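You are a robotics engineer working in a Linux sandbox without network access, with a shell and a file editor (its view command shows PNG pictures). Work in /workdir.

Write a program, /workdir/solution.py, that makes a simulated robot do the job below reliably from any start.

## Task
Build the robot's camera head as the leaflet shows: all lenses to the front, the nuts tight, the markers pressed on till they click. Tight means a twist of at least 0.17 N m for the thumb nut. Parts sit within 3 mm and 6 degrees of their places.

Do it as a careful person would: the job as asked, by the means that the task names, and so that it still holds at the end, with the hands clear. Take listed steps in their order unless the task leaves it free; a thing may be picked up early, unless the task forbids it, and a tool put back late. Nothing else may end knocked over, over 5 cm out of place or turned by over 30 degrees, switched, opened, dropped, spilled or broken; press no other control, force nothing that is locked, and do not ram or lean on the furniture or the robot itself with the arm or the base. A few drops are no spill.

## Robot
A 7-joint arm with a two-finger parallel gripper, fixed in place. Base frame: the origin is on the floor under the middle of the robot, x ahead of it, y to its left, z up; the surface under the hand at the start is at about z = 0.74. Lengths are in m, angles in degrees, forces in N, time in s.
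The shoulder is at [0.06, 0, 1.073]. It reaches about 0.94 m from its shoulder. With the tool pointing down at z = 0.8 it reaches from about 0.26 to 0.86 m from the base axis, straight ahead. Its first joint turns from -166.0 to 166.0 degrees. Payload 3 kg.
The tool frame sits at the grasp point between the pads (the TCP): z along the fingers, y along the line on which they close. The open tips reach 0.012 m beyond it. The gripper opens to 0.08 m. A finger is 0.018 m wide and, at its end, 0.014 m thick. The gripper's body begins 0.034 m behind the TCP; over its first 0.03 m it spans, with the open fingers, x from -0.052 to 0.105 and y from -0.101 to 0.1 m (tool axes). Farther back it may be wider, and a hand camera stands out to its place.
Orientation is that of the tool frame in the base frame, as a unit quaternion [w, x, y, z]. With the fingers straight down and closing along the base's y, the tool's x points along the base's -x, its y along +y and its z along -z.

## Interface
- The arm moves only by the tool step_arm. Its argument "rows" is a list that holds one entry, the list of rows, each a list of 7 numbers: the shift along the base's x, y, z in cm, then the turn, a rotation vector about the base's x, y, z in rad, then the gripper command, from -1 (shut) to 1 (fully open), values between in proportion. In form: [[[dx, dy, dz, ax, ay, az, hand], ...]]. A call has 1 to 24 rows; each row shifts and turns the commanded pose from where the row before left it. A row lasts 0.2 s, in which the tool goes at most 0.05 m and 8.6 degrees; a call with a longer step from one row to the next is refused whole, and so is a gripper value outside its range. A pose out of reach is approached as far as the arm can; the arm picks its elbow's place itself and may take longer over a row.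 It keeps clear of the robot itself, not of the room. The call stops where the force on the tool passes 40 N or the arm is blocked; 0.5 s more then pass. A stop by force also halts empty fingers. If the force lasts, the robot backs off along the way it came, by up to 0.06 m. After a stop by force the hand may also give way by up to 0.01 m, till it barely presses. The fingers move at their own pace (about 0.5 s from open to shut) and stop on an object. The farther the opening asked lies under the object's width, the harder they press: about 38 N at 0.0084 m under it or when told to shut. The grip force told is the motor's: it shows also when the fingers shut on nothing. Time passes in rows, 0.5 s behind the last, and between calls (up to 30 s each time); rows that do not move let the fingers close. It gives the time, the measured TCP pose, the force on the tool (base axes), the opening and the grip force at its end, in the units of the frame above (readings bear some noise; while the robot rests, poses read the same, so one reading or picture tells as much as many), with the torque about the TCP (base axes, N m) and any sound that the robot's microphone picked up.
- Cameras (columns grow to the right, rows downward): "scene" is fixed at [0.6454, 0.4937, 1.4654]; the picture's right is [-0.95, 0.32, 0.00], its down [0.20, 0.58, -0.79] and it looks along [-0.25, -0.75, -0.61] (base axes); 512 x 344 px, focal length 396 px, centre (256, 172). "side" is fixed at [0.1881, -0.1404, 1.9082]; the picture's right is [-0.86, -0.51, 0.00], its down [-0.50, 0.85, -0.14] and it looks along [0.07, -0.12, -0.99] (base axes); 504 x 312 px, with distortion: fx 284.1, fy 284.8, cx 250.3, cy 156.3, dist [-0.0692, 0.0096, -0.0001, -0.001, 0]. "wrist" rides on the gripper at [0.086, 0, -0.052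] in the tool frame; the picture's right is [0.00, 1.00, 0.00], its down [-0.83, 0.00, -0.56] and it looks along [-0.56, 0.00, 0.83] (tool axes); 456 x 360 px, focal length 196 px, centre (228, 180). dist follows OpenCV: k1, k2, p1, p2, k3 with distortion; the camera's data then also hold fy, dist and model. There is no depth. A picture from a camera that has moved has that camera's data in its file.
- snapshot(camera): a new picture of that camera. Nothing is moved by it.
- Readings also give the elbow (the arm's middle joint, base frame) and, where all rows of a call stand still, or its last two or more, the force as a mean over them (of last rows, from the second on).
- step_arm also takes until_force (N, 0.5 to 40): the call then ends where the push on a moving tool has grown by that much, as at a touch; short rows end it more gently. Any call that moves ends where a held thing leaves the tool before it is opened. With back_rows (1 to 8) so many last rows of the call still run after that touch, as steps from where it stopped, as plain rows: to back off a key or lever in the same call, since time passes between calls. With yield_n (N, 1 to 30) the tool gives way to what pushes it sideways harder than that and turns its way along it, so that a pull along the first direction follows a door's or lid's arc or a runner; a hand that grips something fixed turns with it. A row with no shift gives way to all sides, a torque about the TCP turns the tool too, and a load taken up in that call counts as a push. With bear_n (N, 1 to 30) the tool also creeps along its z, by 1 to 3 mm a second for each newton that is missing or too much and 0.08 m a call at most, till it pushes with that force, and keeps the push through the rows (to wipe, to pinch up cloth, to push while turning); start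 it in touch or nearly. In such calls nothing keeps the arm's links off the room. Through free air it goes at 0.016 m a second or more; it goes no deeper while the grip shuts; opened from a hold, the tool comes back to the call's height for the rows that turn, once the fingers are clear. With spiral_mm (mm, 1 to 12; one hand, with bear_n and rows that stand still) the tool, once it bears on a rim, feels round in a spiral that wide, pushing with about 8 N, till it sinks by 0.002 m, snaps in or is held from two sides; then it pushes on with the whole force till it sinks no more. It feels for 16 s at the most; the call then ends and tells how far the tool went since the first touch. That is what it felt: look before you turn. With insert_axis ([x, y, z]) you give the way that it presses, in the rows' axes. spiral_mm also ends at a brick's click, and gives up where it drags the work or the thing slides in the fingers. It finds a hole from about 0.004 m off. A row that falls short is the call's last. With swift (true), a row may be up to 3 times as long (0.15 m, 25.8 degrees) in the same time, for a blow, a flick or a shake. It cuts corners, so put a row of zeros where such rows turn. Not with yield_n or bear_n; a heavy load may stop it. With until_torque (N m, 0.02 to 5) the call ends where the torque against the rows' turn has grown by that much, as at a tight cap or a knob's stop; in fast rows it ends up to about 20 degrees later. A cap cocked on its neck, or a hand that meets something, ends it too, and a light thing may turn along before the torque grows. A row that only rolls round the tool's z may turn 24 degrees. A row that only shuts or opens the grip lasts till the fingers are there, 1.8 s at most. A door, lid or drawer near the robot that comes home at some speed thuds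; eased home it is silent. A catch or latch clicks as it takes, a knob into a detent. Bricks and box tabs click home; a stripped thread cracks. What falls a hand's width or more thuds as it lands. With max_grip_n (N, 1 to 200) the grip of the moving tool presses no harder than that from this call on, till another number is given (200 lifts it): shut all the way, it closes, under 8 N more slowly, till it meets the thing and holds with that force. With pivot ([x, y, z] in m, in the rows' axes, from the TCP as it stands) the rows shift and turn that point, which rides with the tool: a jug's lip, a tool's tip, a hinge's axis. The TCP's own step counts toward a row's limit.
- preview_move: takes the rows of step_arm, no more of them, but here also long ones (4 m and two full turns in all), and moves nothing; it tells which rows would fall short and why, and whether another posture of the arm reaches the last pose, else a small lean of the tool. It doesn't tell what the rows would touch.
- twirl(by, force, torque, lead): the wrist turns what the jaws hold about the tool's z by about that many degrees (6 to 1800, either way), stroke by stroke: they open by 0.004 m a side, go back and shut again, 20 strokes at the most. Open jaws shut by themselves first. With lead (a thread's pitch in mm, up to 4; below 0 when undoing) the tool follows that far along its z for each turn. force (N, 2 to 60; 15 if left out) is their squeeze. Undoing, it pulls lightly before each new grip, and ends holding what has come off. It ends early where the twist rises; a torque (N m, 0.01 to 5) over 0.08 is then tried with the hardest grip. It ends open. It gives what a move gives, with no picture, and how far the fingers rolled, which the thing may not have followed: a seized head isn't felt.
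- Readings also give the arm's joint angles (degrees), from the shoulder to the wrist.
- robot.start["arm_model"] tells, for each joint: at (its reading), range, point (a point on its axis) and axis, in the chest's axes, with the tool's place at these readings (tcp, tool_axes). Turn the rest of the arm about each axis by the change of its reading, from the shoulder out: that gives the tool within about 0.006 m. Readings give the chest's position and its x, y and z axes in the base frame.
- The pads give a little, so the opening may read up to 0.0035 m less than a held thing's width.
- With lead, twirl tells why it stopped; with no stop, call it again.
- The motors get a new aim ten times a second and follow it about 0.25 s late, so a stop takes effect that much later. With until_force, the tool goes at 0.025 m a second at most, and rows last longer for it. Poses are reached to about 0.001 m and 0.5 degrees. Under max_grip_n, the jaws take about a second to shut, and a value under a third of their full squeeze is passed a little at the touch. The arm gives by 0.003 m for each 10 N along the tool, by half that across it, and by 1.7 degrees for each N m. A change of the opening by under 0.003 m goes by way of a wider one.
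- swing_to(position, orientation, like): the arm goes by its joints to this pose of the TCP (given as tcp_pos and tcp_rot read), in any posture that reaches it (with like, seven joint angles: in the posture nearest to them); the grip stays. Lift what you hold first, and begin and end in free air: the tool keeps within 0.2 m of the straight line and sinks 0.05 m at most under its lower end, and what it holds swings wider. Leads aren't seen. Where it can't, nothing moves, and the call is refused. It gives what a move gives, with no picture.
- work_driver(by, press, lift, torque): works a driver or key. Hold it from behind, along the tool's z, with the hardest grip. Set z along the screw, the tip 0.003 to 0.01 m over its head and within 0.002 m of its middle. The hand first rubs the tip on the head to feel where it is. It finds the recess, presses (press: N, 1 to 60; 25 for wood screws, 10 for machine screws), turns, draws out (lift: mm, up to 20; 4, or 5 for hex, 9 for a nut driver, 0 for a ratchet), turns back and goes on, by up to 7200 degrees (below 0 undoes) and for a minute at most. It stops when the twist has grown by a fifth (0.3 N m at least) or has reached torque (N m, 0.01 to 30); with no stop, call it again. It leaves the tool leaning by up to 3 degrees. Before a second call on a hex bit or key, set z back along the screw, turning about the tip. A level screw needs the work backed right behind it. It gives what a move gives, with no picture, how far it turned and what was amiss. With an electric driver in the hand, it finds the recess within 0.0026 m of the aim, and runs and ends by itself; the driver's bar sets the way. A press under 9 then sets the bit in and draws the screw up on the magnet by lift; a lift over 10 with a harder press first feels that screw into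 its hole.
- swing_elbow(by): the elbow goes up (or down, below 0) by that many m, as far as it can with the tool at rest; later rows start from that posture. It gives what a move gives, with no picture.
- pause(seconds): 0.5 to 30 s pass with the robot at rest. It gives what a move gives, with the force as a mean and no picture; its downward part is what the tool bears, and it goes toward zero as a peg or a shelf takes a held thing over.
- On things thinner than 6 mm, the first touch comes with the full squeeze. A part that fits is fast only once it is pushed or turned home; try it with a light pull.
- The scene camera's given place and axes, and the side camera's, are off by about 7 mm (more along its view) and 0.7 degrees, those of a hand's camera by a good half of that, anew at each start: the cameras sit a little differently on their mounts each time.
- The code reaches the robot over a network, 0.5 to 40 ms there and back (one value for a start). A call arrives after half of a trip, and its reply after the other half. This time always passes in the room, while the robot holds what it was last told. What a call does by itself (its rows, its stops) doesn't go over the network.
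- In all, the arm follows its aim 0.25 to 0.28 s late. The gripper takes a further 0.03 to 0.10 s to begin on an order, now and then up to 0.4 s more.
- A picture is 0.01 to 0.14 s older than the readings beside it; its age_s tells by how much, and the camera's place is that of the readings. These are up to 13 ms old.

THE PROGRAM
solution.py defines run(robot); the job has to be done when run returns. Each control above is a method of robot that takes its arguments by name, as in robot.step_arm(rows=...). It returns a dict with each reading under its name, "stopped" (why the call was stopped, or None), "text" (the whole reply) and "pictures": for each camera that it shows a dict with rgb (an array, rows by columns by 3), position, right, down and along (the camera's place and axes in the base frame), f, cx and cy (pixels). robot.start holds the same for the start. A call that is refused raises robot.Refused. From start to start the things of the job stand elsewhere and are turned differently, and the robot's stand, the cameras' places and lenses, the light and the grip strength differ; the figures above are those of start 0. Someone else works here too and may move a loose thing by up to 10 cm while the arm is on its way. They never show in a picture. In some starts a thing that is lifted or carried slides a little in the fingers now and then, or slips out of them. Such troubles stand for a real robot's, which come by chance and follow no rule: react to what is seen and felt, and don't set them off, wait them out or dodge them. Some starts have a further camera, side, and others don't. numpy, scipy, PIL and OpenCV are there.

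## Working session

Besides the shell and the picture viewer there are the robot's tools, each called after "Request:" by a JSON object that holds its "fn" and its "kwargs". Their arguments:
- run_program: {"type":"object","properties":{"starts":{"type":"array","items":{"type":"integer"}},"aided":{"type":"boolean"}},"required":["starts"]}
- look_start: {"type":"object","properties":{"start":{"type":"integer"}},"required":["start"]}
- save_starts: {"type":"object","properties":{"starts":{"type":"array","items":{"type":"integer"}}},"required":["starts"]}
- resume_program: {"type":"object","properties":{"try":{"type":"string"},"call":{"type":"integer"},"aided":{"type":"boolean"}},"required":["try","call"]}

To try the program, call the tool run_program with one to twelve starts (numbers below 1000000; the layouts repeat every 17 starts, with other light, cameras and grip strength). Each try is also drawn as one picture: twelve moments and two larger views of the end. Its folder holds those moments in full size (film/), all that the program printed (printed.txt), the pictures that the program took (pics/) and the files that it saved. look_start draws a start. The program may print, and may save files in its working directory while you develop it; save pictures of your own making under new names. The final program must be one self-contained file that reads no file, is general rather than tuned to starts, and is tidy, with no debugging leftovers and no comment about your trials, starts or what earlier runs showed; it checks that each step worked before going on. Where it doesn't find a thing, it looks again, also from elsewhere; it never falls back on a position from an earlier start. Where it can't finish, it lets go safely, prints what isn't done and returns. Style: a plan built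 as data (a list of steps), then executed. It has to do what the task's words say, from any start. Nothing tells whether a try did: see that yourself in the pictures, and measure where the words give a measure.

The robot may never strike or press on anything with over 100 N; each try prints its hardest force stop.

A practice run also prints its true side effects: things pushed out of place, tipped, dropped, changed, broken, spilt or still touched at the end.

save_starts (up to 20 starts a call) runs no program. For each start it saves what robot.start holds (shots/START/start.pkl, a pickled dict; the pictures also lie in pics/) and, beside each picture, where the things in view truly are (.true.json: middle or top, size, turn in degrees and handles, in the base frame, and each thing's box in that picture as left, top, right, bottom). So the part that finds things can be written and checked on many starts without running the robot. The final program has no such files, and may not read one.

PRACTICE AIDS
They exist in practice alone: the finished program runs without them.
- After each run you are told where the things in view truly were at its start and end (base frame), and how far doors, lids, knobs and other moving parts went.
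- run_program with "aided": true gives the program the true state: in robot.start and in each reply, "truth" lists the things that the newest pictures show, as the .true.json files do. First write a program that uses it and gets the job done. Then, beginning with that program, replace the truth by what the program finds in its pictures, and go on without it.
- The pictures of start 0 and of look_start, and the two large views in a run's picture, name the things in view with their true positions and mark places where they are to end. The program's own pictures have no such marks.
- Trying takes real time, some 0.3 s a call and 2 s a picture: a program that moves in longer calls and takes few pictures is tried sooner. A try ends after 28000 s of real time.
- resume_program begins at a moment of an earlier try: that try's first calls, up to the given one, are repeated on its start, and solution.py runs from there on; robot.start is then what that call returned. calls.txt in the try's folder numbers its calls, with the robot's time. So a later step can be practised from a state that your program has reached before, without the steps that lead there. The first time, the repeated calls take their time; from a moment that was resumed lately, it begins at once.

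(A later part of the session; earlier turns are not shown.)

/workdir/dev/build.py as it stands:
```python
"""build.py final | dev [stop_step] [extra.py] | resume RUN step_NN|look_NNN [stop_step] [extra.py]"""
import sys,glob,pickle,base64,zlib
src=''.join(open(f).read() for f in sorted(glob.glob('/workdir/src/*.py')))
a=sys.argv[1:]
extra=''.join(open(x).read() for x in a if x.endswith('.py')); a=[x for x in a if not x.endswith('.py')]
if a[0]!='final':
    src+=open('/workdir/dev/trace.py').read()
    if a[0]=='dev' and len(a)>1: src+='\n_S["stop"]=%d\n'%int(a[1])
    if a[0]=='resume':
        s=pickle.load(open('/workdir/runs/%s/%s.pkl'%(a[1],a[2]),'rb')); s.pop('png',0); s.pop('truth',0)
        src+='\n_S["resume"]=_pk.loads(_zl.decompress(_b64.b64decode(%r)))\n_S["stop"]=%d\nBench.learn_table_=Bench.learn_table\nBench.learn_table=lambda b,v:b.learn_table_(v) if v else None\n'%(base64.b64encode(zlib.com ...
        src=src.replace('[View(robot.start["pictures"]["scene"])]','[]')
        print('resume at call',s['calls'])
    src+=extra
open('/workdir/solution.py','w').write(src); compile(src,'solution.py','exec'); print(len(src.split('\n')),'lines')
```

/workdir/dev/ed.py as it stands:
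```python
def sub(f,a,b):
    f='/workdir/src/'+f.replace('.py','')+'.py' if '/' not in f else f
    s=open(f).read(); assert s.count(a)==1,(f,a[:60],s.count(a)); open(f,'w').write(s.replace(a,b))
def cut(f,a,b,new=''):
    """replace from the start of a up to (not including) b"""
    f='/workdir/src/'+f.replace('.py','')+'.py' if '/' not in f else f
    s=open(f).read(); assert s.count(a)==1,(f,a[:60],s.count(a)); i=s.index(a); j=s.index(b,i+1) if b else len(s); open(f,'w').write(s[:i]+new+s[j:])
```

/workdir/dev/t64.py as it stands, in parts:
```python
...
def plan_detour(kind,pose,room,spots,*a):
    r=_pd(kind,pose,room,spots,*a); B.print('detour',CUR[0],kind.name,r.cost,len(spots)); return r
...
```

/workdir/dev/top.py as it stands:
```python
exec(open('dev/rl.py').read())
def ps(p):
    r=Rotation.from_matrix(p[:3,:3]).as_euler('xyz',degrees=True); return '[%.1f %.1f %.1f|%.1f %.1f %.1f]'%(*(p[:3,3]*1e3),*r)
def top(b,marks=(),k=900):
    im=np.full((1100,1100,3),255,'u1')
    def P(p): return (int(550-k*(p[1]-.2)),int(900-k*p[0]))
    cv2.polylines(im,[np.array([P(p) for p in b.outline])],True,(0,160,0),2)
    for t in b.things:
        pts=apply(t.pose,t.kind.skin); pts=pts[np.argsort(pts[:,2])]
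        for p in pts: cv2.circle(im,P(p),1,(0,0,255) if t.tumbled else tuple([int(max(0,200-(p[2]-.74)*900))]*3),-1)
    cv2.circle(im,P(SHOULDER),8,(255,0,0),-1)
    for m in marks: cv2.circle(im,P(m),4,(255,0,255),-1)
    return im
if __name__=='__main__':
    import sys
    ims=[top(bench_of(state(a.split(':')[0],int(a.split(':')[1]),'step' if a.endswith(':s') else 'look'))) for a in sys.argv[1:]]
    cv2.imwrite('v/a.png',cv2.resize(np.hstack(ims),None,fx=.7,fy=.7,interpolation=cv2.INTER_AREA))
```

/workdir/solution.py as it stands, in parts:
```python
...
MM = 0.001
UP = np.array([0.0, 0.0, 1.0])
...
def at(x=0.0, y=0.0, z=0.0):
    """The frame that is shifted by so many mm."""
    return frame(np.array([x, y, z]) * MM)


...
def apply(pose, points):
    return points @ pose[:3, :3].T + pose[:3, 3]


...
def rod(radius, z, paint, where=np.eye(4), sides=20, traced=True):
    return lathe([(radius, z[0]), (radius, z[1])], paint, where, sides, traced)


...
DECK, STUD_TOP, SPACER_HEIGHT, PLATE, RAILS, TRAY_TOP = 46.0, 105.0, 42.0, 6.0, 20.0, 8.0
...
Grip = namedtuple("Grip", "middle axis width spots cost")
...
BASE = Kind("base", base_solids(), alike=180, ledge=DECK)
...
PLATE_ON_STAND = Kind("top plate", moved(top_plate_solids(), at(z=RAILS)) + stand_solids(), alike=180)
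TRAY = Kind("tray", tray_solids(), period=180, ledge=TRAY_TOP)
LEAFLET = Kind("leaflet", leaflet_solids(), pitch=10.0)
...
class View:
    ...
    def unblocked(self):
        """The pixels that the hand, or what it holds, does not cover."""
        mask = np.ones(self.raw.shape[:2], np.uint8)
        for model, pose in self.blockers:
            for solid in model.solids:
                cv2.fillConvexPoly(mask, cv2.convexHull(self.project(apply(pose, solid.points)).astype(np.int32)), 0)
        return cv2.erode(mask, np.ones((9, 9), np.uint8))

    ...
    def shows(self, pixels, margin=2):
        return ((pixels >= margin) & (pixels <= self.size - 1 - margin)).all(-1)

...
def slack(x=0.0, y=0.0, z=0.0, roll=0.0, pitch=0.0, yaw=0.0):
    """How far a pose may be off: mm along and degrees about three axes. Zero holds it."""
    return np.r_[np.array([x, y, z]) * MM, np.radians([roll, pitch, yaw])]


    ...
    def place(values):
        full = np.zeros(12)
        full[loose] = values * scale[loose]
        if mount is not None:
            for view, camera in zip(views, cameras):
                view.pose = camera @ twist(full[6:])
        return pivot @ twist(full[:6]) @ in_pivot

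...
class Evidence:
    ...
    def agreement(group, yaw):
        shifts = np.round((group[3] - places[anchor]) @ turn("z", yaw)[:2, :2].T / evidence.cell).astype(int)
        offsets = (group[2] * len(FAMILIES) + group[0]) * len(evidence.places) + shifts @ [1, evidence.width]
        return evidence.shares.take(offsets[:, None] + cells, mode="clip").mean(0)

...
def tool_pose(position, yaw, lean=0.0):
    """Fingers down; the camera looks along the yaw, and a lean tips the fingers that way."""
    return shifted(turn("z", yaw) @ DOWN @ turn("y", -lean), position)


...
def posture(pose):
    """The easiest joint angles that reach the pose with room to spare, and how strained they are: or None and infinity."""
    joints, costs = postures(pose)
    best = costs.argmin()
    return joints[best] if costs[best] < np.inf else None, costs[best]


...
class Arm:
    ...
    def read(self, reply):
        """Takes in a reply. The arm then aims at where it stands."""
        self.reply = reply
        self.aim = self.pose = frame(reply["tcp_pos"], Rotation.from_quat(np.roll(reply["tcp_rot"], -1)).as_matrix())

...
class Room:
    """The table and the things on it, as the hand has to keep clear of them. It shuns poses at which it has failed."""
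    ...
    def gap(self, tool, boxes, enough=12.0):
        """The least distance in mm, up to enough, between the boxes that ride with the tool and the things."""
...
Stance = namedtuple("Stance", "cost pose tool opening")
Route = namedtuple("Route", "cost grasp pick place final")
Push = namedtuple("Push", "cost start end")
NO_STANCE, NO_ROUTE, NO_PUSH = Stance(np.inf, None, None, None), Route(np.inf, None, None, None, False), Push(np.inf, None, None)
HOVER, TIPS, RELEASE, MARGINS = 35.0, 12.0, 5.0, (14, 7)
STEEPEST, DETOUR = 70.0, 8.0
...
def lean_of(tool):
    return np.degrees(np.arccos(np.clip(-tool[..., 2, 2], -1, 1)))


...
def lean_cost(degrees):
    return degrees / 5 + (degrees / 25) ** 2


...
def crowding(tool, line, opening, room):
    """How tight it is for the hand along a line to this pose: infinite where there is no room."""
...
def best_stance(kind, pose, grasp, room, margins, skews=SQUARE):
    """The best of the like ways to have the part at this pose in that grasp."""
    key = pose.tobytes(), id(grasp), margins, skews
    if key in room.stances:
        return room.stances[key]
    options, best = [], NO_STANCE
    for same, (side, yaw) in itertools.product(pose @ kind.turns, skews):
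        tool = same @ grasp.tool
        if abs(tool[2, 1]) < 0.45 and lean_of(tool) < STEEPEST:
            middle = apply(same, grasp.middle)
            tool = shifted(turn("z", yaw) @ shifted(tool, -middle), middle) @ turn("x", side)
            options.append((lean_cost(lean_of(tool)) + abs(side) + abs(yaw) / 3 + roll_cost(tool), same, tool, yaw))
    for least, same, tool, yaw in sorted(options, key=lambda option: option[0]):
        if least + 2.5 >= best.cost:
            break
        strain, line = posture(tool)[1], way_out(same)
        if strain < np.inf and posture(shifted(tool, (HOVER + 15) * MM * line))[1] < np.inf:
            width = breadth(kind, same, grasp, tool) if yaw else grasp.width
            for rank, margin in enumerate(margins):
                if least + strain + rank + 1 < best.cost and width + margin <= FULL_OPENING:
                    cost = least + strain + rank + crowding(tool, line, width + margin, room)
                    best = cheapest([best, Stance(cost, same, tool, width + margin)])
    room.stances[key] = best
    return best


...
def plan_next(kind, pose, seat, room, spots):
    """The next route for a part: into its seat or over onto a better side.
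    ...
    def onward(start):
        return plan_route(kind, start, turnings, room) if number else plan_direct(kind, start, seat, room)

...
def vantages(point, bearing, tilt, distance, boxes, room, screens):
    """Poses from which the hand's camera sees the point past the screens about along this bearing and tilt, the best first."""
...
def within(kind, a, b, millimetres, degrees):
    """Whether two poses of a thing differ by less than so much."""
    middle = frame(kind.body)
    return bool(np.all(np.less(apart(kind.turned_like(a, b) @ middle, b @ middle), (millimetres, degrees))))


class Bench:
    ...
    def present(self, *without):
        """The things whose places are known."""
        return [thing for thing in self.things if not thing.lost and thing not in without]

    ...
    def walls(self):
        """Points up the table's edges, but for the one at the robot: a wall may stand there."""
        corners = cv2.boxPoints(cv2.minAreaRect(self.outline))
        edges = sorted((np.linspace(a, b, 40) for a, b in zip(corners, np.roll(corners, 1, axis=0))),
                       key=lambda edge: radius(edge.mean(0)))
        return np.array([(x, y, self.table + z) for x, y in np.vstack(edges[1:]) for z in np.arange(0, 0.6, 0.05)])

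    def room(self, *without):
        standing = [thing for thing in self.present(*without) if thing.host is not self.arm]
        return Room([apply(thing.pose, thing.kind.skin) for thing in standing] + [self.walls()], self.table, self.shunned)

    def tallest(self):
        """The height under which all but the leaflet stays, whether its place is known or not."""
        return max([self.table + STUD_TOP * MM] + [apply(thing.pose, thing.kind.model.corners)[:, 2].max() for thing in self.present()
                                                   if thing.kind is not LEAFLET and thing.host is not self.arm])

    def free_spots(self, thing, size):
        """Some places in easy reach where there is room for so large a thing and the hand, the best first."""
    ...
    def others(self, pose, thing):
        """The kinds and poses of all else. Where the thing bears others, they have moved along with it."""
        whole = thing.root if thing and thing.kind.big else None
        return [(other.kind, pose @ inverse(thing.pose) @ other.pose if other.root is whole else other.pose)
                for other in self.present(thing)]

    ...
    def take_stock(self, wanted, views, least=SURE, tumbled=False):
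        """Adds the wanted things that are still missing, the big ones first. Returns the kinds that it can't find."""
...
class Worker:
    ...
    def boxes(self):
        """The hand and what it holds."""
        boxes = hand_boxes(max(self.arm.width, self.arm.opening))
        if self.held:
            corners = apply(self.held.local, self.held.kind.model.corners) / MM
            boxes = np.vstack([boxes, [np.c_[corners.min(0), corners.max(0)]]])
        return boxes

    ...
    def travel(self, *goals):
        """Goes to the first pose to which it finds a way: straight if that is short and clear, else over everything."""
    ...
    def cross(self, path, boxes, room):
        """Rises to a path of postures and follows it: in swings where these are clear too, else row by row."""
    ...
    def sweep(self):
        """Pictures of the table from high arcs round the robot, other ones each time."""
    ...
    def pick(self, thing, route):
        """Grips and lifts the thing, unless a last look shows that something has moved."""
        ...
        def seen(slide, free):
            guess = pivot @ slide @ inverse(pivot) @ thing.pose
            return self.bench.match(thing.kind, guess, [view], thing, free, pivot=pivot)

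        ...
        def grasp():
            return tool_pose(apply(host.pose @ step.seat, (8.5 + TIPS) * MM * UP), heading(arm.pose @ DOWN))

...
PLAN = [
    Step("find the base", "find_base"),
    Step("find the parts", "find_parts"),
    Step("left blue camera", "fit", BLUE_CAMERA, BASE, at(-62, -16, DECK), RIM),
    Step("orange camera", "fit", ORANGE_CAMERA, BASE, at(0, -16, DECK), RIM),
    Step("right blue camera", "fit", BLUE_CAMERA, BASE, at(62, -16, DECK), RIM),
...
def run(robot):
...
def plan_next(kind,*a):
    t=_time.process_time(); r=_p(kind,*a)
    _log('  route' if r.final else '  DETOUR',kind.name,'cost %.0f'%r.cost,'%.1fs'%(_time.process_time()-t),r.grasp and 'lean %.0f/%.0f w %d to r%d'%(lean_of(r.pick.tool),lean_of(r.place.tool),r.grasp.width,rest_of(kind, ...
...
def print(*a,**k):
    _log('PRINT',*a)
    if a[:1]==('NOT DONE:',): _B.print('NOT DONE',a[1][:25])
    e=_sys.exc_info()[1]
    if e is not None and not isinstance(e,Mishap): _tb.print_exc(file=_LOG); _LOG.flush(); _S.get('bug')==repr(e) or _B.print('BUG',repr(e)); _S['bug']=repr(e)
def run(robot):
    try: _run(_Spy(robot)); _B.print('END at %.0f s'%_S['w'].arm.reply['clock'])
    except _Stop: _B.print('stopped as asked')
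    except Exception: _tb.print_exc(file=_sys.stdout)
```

View /workdir/v/a.png

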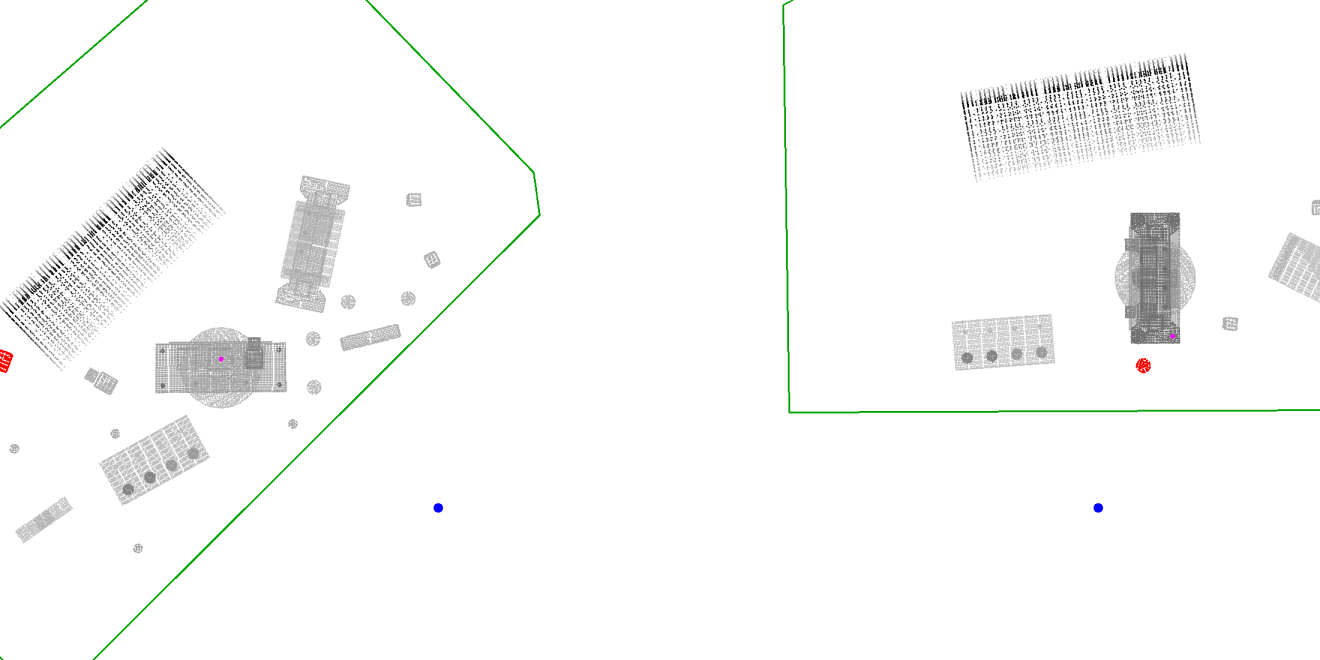

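```bash
cd /workdir && sed -n 1,60p src/a_geometry.py && python dev/build.py final && python - <<'E'
import ast,re,collections
s=open('/workdir/solution.py').read(); t=ast.parse(s)
words=collections.Counter(re.findall(r'[A-Za-z_]\w*',s))
names=set()
for n in ast.walk(t):
    if isinstance(n,(ast.FunctionDef,ast.ClassDef)): names.add(n.name)
    if isinstance(n,ast.Name) and isinstance(n.ctx,ast.Store): names.add(n.id)
    if isinstance(n,ast.Attribute) and isinstance(n.ctx,ast.Store): names.add(n.attr)
    if isinstance(n,ast.alias): names.add((n.asname or n.name).split('.')[0])
print('once:',[n for n in names if words[n]<2])
for f in ast.walk(t):
    if isinstance(f,ast.FunctionDef):
        loads={n.id for n in ast.walk(f) if isinstance(n,ast.Name) and isinstance(n.ctx,ast.Load)}
        st={n.id for n in ast.walk(f) if isinstance(n,ast.Name) and isinstance(n.ctx,ast.Store)}|{a.arg for a in f.args.args}
        u=st-loads-{'_','self'}
        if u: print(f.name,u)
L=[len(l) for l in s.split('\n')]; print('over120',sum(x>120 for x in L),'over130',sum(x>130 for x in L),max(L))
print([l for l in s.split('\n') if '#' in l and '-----' not in l])
E
```

```text
import contextlib
import functools
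import itertools
import re
from collections import Counter, namedtuple

import cv2
import numpy as np
from scipy.spatial import ConvexHull, cKDTree
from scipy.spatial.transform import Rotation

MM = 0.001
UP = np.array([0.0, 0.0, 1.0])


class Mishap(Exception):
    """Something did not go as planned."""


# ---------------------------------------------------------------- frames

def frame(position=(0, 0, 0), rotation=np.eye(3)):
    pose = np.eye(4)
    pose[:3, :3], pose[:3, 3] = rotation, position
    return pose


def turn(axis, degrees):
    """The frame that is turned about its x, y or z axis."""
    c, s = np.cos(np.radians(degrees)), np.sin(np.radians(degrees))
    i, j = {"x": (1, 2), "y": (2, 0), "z": (0, 1)}[axis]
    pose = np.eye(4)
    pose[i, i], pose[i, j], pose[j, i], pose[j, j] = c, -s, s, c
    return pose


def spins(axis, radians):
    """A stack of rotation matrices about the y or the z axis."""
    i, j = {"y": (2, 0), "z": (0, 1)}[axis]
    stack = np.tile(np.eye(3), (len(radians), 1, 1))
    stack[:, i, i] = stack[:, j, j] = np.cos(radians)
    stack[:, j, i], stack[:, i, j] = np.sin(radians), -np.sin(radians)
    return stack


def at(x=0.0, y=0.0, z=0.0):
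    """The frame that is shifted by so many mm."""
    return frame(np.array([x, y, z]) * MM)


def twist(six):
    """The frame that is shifted by the first three numbers and turned by the last three."""
    return frame(six[:3], cv2.Rodrigues(np.array(six[3:], float))[0])


def rigid(pose):
    """The nearest true frame."""
    return frame(pose[:3, 3], Rotation.from_matrix(pose[:3, :3]).as_matrix())


2338 lines
once: []
over120 53 over130 4 134
["# Sizes in mm. Each part's origin lies under the middle of its body, and its front faces -y.", '# A grip closes along an axis through a middle. That middle lies at one of the spots on the pads: (x, z) in tool axes.', "# The tone of each paint at a thing's edge, where a ball is much darker than in its middle.", '# Paints that are told apart only by their shading form one family: (paints, dimmest, brightest, glare).', '# Shade and glare make one family pass for another.', '# To merely move a part, the hand may stand askew to its faces: (leaning aside, turned about the vertical).', '    # ---- the table', "    # ---- the hand's camera", '    # ---- weighing a guess. The thing, where given, is the known one that the guess stands for.', '    # ---- searching', '    # ---- getting about', '    # ---- getting to know the table', '    # ---- taking and setting down', '    # ---- the ways to fit a part', '    # ---- the steps of the plan', '    # ---- after a mishap', '    # The sensor goes in tipped forward on its front edge, so that the hand passes the long markers.']
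```

```bash
cd /workdir && awk 'length>120 {sub(/^src\//,"",FILENAME); print substr(FILENAME,1,1) FNR "|" $0}' src/*.py
```

```text
b88|    return [box((-17.85, 17.85), (-16.7, 16.7), (0, 34.3), "orange", 2.5), rod(11, (16.7, 24.6), "dark", at(z=19) @ FORWARD)]
b104|    lenses = [rod(r, (12.1, 12.2), "dark", at(x, 0, 15.5) @ FORWARD) for x, r in ((-36.5, 5.1), (8.2, 3.4), (36.5, 5.1))]
b186|        Grip((0, 0, height), "x", 19, deep(0, 3, 6) + PAD_CORNERS[:2], 0), Grip((0, 0, 10), "x", 15, deep(7), 15)], period=ROUND)
b190|    Grip((x, 0, 13.3), axis, width, deep(3, 7), abs(x) / 6) for x in (-38, 0, 38) for axis, width in (("y", 24), ("z", 27))],
d34|    points = np.c_[random.uniform(low[:2] - 2.5 * cell, high[:2] + 2.5 * cell, (len(levels), 2)), np.array(heights)[levels]]
d77|        scores[row] = np.exp(inside) * (around if model.radius > 0.09 else around + 0.7 * agreement((1, *ring[1:]), yaw))
d103|for seen, meant, share in (("dark", "light", 0.4), ("light", "dark", 0.4), ("table", "green", 0.6), ("dark", "red", 0.5)):
d135|    """Many directions of sight, and for each some points of the model that show, their families and its apparent size."""
d158|        self.gains = np.log((0.1 + np.c_[shares, known]) / (0.1 + known[:, None])) * view.unblocked[::2, ::2].reshape(-1, 1)
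e77|    """The easiest joint angles that reach the pose with room to spare, and how strained they are: or None and infinity."""
f125|        firm = all(middle_height(kind, tipped(kind, pose, axis, s * 8)) > middle_height(kind, pose) for axis in axes for s in (-1, 1))
f153|NO_STANCE, NO_ROUTE, NO_PUSH = Stance(np.inf, None, None, None), Route(np.inf, None, None, None, False), Push(np.inf, None, None)
f158|SKEWS = SQUARE + tuple((s * side, s * yaw) for side, yaw in ((6, 0), (12, 0), (0, 15), (0, 30), (0, 45)) for s in (-1, 1))
f186|    """The rests in which the grasp can leave the part on a floor, tipped no more than it takes: (tip, pose) for each."""
f235|    failures = [pose for pose in room.shunned if np.linalg.norm((pose - tool)[:2, 3]) < 8 * MM and apart(tool, pose)[1] < 20]
f315|    """The best route, unless the given one is better, that puts a part on a free spot, turned as suits the way onward."""
f323|            options = [(grasp, goal, cost) for goal, cost in zip(goals, costs) if cost < best.cost for grasp in grasps(kind)]
f329|    """The next route for a part: into its seat or over onto a better side, by a detour where it lies awkwardly for that."""
f337|    if best.cost < np.inf and best.pick.cost < 1.5 * DETOUR + lean_cost(min(lean_of(best.pick.tool), 50 if number else 30)):
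f351|            tool = tool_pose(middle + aside * MM * np.cross(UP, way), np.degrees(np.arctan2(way[1], way[0])) + yaw, lean)
f365|    """The pose lifted to a height and drawn towards the middle of the arm's reach, as far as that gives ease or room."""
f390|    for wanted, z in itertools.product((8.0, 3.0), lowest + np.array([0, 25, 50, 75, 100, 130, 160, 200, 250, 300, 360]) * MM):
f409|    """Poses from which the hand's camera sees the point past the screens about along this bearing and tilt, the best first."""
f411|    for aside, lean, off_axis, far in itertools.product(range(-180, 180, 20), range(-30, 31, 15), (8, 22, 36), (1, 1.4, 2, 3)):
g70|        return Room([apply(thing.pose, thing.kind.skin) for thing in standing] + [self.walls()], self.table, self.shunned)
g74|        return max([self.table + STUD_TOP * MM] + [apply(thing.pose, thing.kind.model.corners)[:, 2].max() for thing in self.present()
g79|        spots = np.array([polar(r, bearing, self.table) for r in np.arange(0.4, 0.7, 0.03) for bearing in range(-110, 111, 3)])
g103|        """The shifts of the base that draw it away from a part beside it, meet nothing and keep it near its first place."""
g108|        return sorted((shift for shift in shifts if beside and shift @ away > 0 and others.query(skin + shift)[0].min() > 5 * MM
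g109|                       and np.linalg.norm(base.middle + shift - self.first_place) < 43 * MM), key=lambda shift: -shift @ away)
g114|        """Takes a picture. The camera's place is told more steadily than the tool's, which is therefore mended by it."""
g163|            distance_to_line(apply(place, other.model.middle), *sight) < kind.model.radius + other.model.radius for sight in sights)]
g315|                gone = [other for other in loose if other.kind is kind and self.match(kind, other.pose, [view], other).quality < SURE]
h76|        self.travel(*itertools.islice(vantages(point, bearing, tilt, distance, self.boxes(), self.bench.room(), screens), 12))
h86|            inside = [a for a in range(-160, 161, 2) if bench.inside_table(polar(max(ring, 0.6), a, 0)) > 0.13] or [-30, 30]
h108|        if not (bench.calibrate(base, near, far) and bench.calibrate(base, near, far, self.feel_deck(base) - DECK * MM)):
h127|        """Takes stock of all that the plan needs. A further try has new views and also looks for parts that lie askew."""
h130|        missing = bench.take_stock([LEAFLET, BASE, TRAY, PLATE_ON_STAND, *parts], views or self.sweep(), tumbled=not views)
h162|        """Ever wider looks for a thing, each as views, their middle and their reach. One set looks under the base's deck."""
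h166|            yield [self.view_of(middle, azimuth(middle) + aside, 15, 150 + 700 * half) for aside in (-100, 0, 100)], middle, half
h169|            yield [self.view_of(nook + 8 * MM * UP, inward + aside, 60, 150, [base]) for aside in (-70, 0, 70)], nook, 0.08
h210|        """Takes a part in a grasp that suits the seat. Returns the pose, of all like ones, in which it is to go there."""
h214|            route = plan_next(kind, thing.pose, seat @ tilt, bench.room(thing), bench.free_spots(thing, kind.model.radius))
h228|        home = [(apply(seat, kind.body) - apply(thing.pose, kind.body)) * [1, 1, 0]] * within(kind, thing.pose, seat, 10, 20)
h234|        """Gives the thing one of the shifts with the fingertips, using no more than this force. Tells whether there was a way."""
h269|            if not route.grasp.width - 5 < arm.width < (route.grasp.width + 3 if route.final else route.pick.opening - 4):
h285|        """Finds out whether the held part has slid down between the pads or swung on them. Tells whether it has stayed put."""
h298|            slid = max((seen(at(z=-drop) @ swing, slack(1, 0, 5, 8 * swivels, 8)) for drop in (0, 5, 10) for swing in swings),
h348|            if room.gap(tool, boxes) > 8 and posture(tool)[1] + crowding(tool, UP, self.arm.width + RELEASE, room) < np.inf:
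h425|        """Looks at fitted parts from three sides. Returns those that are not in their places, and how they seem to lie."""
h469|                route = plan_detour(kind, thing.pose, bench.room(thing), bench.free_spots(thing, kind.model.radius), onward)
h563|MARKERS = [("left", SHORT_MARKER, -18), ("right", SHORT_MARKER, 54), ("left", LONG_MARKER, -54), ("right", LONG_MARKER, 18)]
h585|    Step("depth sensor", "fit", SENSOR, TOP_PLATE, at(0, -11, PLATE), RIM, "tip_in", at(y=-8) @ turn("x", 26) @ at(y=12)),
```

```bash
cd /workdir && cp -r src src_v8 && cat > /tmp/w.py <<'E'
import glob,ast
F={f[4]:f for f in glob.glob('src/*.py')}; L={k:open(f).read().split('\n') for k,f in F.items()}
def ref(r): return L[r[0]],int(r[1:])-1
def brk(r,*cuts):
    """break before each token; align after the innermost open bracket (or at a given indent)"""
    l,i=ref(r); s=l[i]; out=[]; 
    for c in cuts:
        tok,ind=c if isinstance(c,tuple) else (c,None)
        assert s.count(tok)==1,(r,tok,s.count(tok)); k=s.index(tok); head=s[:k].rstrip(); out.append(head)
        if ind is None:
            st=[]
            for line in out:
                for j,ch in enumerate(line):
                    if ch in '([{': st.append(j+1)
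                    if ch in ')]}' and st: st.pop()
            ind=st[-1] if st else len(head)-len(head.lstrip())
        s=' '*ind+s[k:]
    l[i]='\n'.join(out+[s])
def put(r,*new):
    l,i=ref(r); ind=len(l[i])-len(l[i].lstrip()); l[i]='\n'.join(' '*ind+n if n else '' for n in new)
def doc(r,t): put(r,'"""'+t+'"""')
def gone(r): l,i=ref(r); l[i]=None
brk('b88','rod(11'); brk('b104','for x, r'); brk('b186','Grip((0, 0, 10)'); brk('b190','for x in')
brk('d34','np.array(heights)')
put('d77','inside = np.exp(inside)','scores[row] = inside * (around if model.radius > 0.09 else around + 0.7 * agreement((1, *ring[1:]), yaw))')
brk('d103','("dark", "red"')
doc('d135','Many directions of sight, and for each some points of the model that show, their families and its size.')
put('d158','unblocked = view.unblocked[::2, ::2].reshape(-1, 1)','self.gains = np.log((0.1 + np.c_[shares, known]) / (0.1 + known[:, None])) * unblocked')
doc('e77','The easiest joint angles that reach the pose with room to spare, and their strain: or None and infinity.')
brk('f125','for axis in'); put('f153','NO_STANCE, NO_PUSH = Stance(np.inf, None, None, None), Push(np.inf, None, None)','NO_ROUTE = Route(np.inf, None, None, None, False)')
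brk('f158','for side, yaw'); doc('f186','The rests in which the grasp can leave the part on a floor, tipped no more than it takes, as (tip, pose).')
brk('f235','if np.linalg'); doc('f315','The best route, if it beats the given one, that puts a part on a free spot, turned as suits the way onward.')
brk('f323','for grasp in'); doc('f329','The next route for a part: into its seat or onto a better side, by a detour where it lies awkwardly.')
put('f337','if best.cost < np.inf:','    if best.pick.cost < 1.5 * DETOUR + lean_cost(min(lean_of(best.pick.tool), 50 if number else 30)):','        return best'); gone('f338')
put('f351','bearing = np.degrees(np.arctan2(way[1], way[0]))','tool = tool_pose(middle + aside * MM * np.cross(UP, way), bearing + yaw, lean)')
doc('f365',"The pose lifted to a height and drawn towards the middle of the arm's reach, as far as that helps.")
put('f390','heights = lowest + np.array([0, 25, 50, 75, 100, 130, 160, 200, 250, 300, 360]) * MM','for wanted, z in itertools.product((8.0, 3.0), heights):')
doc('f409',"Poses, best first, from which the camera sees the point past the screens, about along this bearing and tilt.")
put('f411','manners = itertools.product(range(-180, 180, 20), range(-30, 31, 15), (8, 22, 36), (1, 1.4, 2, 3))','for aside, lean, off_axis, far in manners:')
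put('g70','skins = [apply(thing.pose, thing.kind.skin) for thing in standing]','return Room(skins + [self.walls()], self.table, self.shunned)')
put('g74','tops = [apply(thing.pose, thing.kind.model.corners)[:, 2].max() for thing in self.present()','        if thing.kind is not LEAFLET and thing.host is not self.arm]','return max([self.table + STUD_TOP * MM] + tops)'); gone('g75')
brk('g79','for r in'); doc('g103','The shifts of the base that draw it off a part beside it, meet nothing and keep it near its first place.')
put('g108','shifts = [shift for shift in shifts if beside and shift @ away > 0','          and others.query(skin + shift)[0].min() > 5 * MM','          and np.linalg.norm(base.middle + shift - self.first_place) < 43 * MM]','return sorted(shifts, key=lambda shift: -shift @ away)'); gone('g109')
doc('g114',"Takes a picture. The camera's place, told more steadily than the tool's, is used to mend the latter.")
brk('g163','for sight in'); brk('g315','and self.match')
put('h76','poses = vantages(point, bearing, tilt, distance, self.boxes(), self.bench.room(), screens)','self.travel(*itertools.islice(poses, 12))')
brk('h86','if bench.inside'); brk('h108','and bench.calibrate')
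doc('h127','Takes stock of all that the plan needs. A further try has new views and also looks for fallen parts.')
put('h130','wanted = [LEAFLET, BASE, TRAY, PLATE_ON_STAND, *parts]','missing = bench.take_stock(wanted, views or self.sweep(), tumbled=not views)')
doc('h162',"Ever wider looks for a thing, each as views, their middle and their reach. Some go under the base's deck.")
brk('h166','for aside in'); brk('h169','for aside in')
doc('h210','Takes a part in a grasp that suits the seat. Returns the one of all like poses in which it is to go there.')
put('h214','spots = bench.free_spots(thing, kind.model.radius)','route = plan_next(kind, thing.pose, seat @ tilt, bench.room(thing), spots)')
put('h228','nearly = within(kind, thing.pose, seat, 10, 20)','home = [(apply(seat, kind.body) - apply(thing.pose, kind.body)) * [1, 1, 0]] if nearly else []')
doc('h234','Gives the thing one of the shifts with the fingertips, with this force at most. Tells if there was a way.')
put('h269','widest = route.grasp.width + 3 if route.final else route.pick.opening - 4','if not route.grasp.width - 5 < arm.width < widest:')
doc('h285','Finds out how the held part has slid between the pads or swung on them. Tells whether it has stayed put.')
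put('h298','slides = [at(z=-drop) @ swing for drop in (0, 5, 10) for swing in swings]','slid = max((seen(slide, slack(1, 0, 5, 8 * swivels, 8)) for slide in slides), key=lambda way: way.quality)'); gone('h299')
put('h348','cost = posture(tool)[1] + crowding(tool, UP, self.arm.width + RELEASE, room)','if cost < np.inf and room.gap(tool, boxes) > 8:')
doc('h425','Looks at fitted parts from three sides. Returns those that are out of place, and how they seem to lie.')
put('h469','spots = bench.free_spots(thing, kind.model.radius)','route = plan_detour(kind, thing.pose, bench.room(thing), spots, onward)')
brk('h563','("left", LONG'); brk('h585','at(y=-8)')
for k,f in F.items(): open(f,'w').write('\n'.join(x for x in L[k] if x is not None))
E
python /tmp/w.py && cat > /tmp/e.py <<'E'
exec(open('dev/ed.py').read())
sub('a_geometry','import contextlib\n','''"""Builds the camera head as the leaflet shows.

The job is the list PLAN at the end of this file, which run() works through. Each part is found by fitting a model of
its shape to pictures from the hand's camera. Each step checks its own work by sight, touch or sound; after a mishap
the hand is freed, lost parts are sought, and the work goes on at the first step that does not stand.
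"""
import contextlib
''')
E
python /tmp/e.py && python dev/build.py final && awk 'length>120 {print FNR "|" $0}' solution.py; diff <(cat src_v8/*.py) solution.py | grep '^>' | cut -c3- | grep -v '"""' | head -120 | awk 'NR>6' | cut -c1-125 | grep -n -B1 -A1 '^ \{14,\}' | head -70
```

```text
2381 lines
1-    lenses = [rod(r, (12.1, 12.2), "dark", at(x, 0, 15.5) @ FORWARD)
2:              for x, r in ((-36.5, 5.1), (8.2, 3.4), (36.5, 5.1))]
3-        Grip((0, 0, height), "x", 19, deep(0, 3, 6) + PAD_CORNERS[:2], 0),
--
7-    points = np.c_[random.uniform(low[:2] - 2.5 * cell, high[:2] + 2.5 * cell, (len(levels), 2)),
8:                   np.array(heights)[levels]]
9-        inside = np.exp(inside)
--
11-for seen, meant, share in (("dark", "light", 0.4), ("light", "dark", 0.4), ("table", "green", 0.6),
12:                           ("dark", "red", 0.5)):
13-        unblocked = view.unblocked[::2, ::2].reshape(-1, 1)
--
15-        firm = all(middle_height(kind, tipped(kind, pose, axis, s * 8)) > middle_height(kind, pose)
16:                   for axis in axes for s in (-1, 1))
17-NO_STANCE, NO_PUSH = Stance(np.inf, None, None, None), Push(np.inf, None, None)
--
19-SKEWS = SQUARE + tuple((s * side, s * yaw)
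20:                       for side, yaw in ((6, 0), (12, 0), (0, 15), (0, 30), (0, 45)) for s in (-1, 1))
21-    failures = [pose for pose in room.shunned
22:                if np.linalg.norm((pose - tool)[:2, 3]) < 8 * MM and apart(tool, pose)[1] < 20]
23-            options = [(grasp, goal, cost) for goal, cost in zip(goals, costs) if cost < best.cost
24:                       for grasp in grasps(kind)]
25-    if best.cost < np.inf:
--
36-        tops = [apply(thing.pose, thing.kind.model.corners)[:, 2].max() for thing in self.present()
37:                if thing.kind is not LEAFLET and thing.host is not self.arm]
38-        return max([self.table + STUD_TOP * MM] + tops)
39-        spots = np.array([polar(r, bearing, self.table)
40:                          for r in np.arange(0.4, 0.7, 0.03) for bearing in range(-110, 111, 3)])
41-        shifts = [shift for shift in shifts if beside and shift @ away > 0
42:                  and others.query(skin + shift)[0].min() > 5 * MM
43:                  and np.linalg.norm(base.middle + shift - self.first_place) < 43 * MM]
44-        return sorted(shifts, key=lambda shift: -shift @ away)
--
46-            for sight in sights)]
47:                gone = [other for other in loose if other.kind is kind
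48:                        and self.match(kind, other.pose, [view], other).quality < SURE]
49-        poses = vantages(point, bearing, tilt, distance, self.boxes(), self.bench.room(), screens)
--
51-            inside = [a for a in range(-160, 161, 2)
52:                      if bench.inside_table(polar(max(ring, 0.6), a, 0)) > 0.13] or [-30, 30]
53-        if not (bench.calibrate(base, near, far)
54:                and bench.calibrate(base, near, far, self.feel_deck(base) - DECK * MM)):
55-        wanted = [LEAFLET, BASE, TRAY, PLATE_ON_STAND, *parts]
--
57-            yield [self.view_of(middle, azimuth(middle) + aside, 15, 150 + 700 * half)
58:                   for aside in (-100, 0, 100)], middle, half
59-            yield [self.view_of(nook + 8 * MM * UP, inward + aside, 60, 150, [base])
60:                   for aside in (-70, 0, 70)], nook, 0.08
61-            spots = bench.free_spots(thing, kind.model.radius)
--
70-            if cost < np.inf and room.gap(tool, boxes) > 8:
71:                spots = bench.free_spots(thing, kind.model.radius)
72:                route = plan_detour(kind, thing.pose, bench.room(thing), spots, onward)
73-MARKERS = [("left", SHORT_MARKER, -18), ("right", SHORT_MARKER, 54),
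```

```bash
cd /workdir && ls && wc -l src/*.py solution.py && python dev/dry.py 12 13 2>&1 | tail -20
```

```text
dev
pics
runs
shots
solution.py
src
src_v1
src_v2
src_v3
src_v4
src_v5
src_v6
src_v7
src_v8
start0
v
   215 src/a_geometry.py
   195 src/b_parts.py
   220 src/c_vision.py
   198 src/d_search.py
   169 src/e_arm.py
   427 src/f_bench.py
   328 src/g_eyes.py
   628 src/h_job.py
  2380 solution.py
  4760 total
12 26s {'detour lamp': 1}
```

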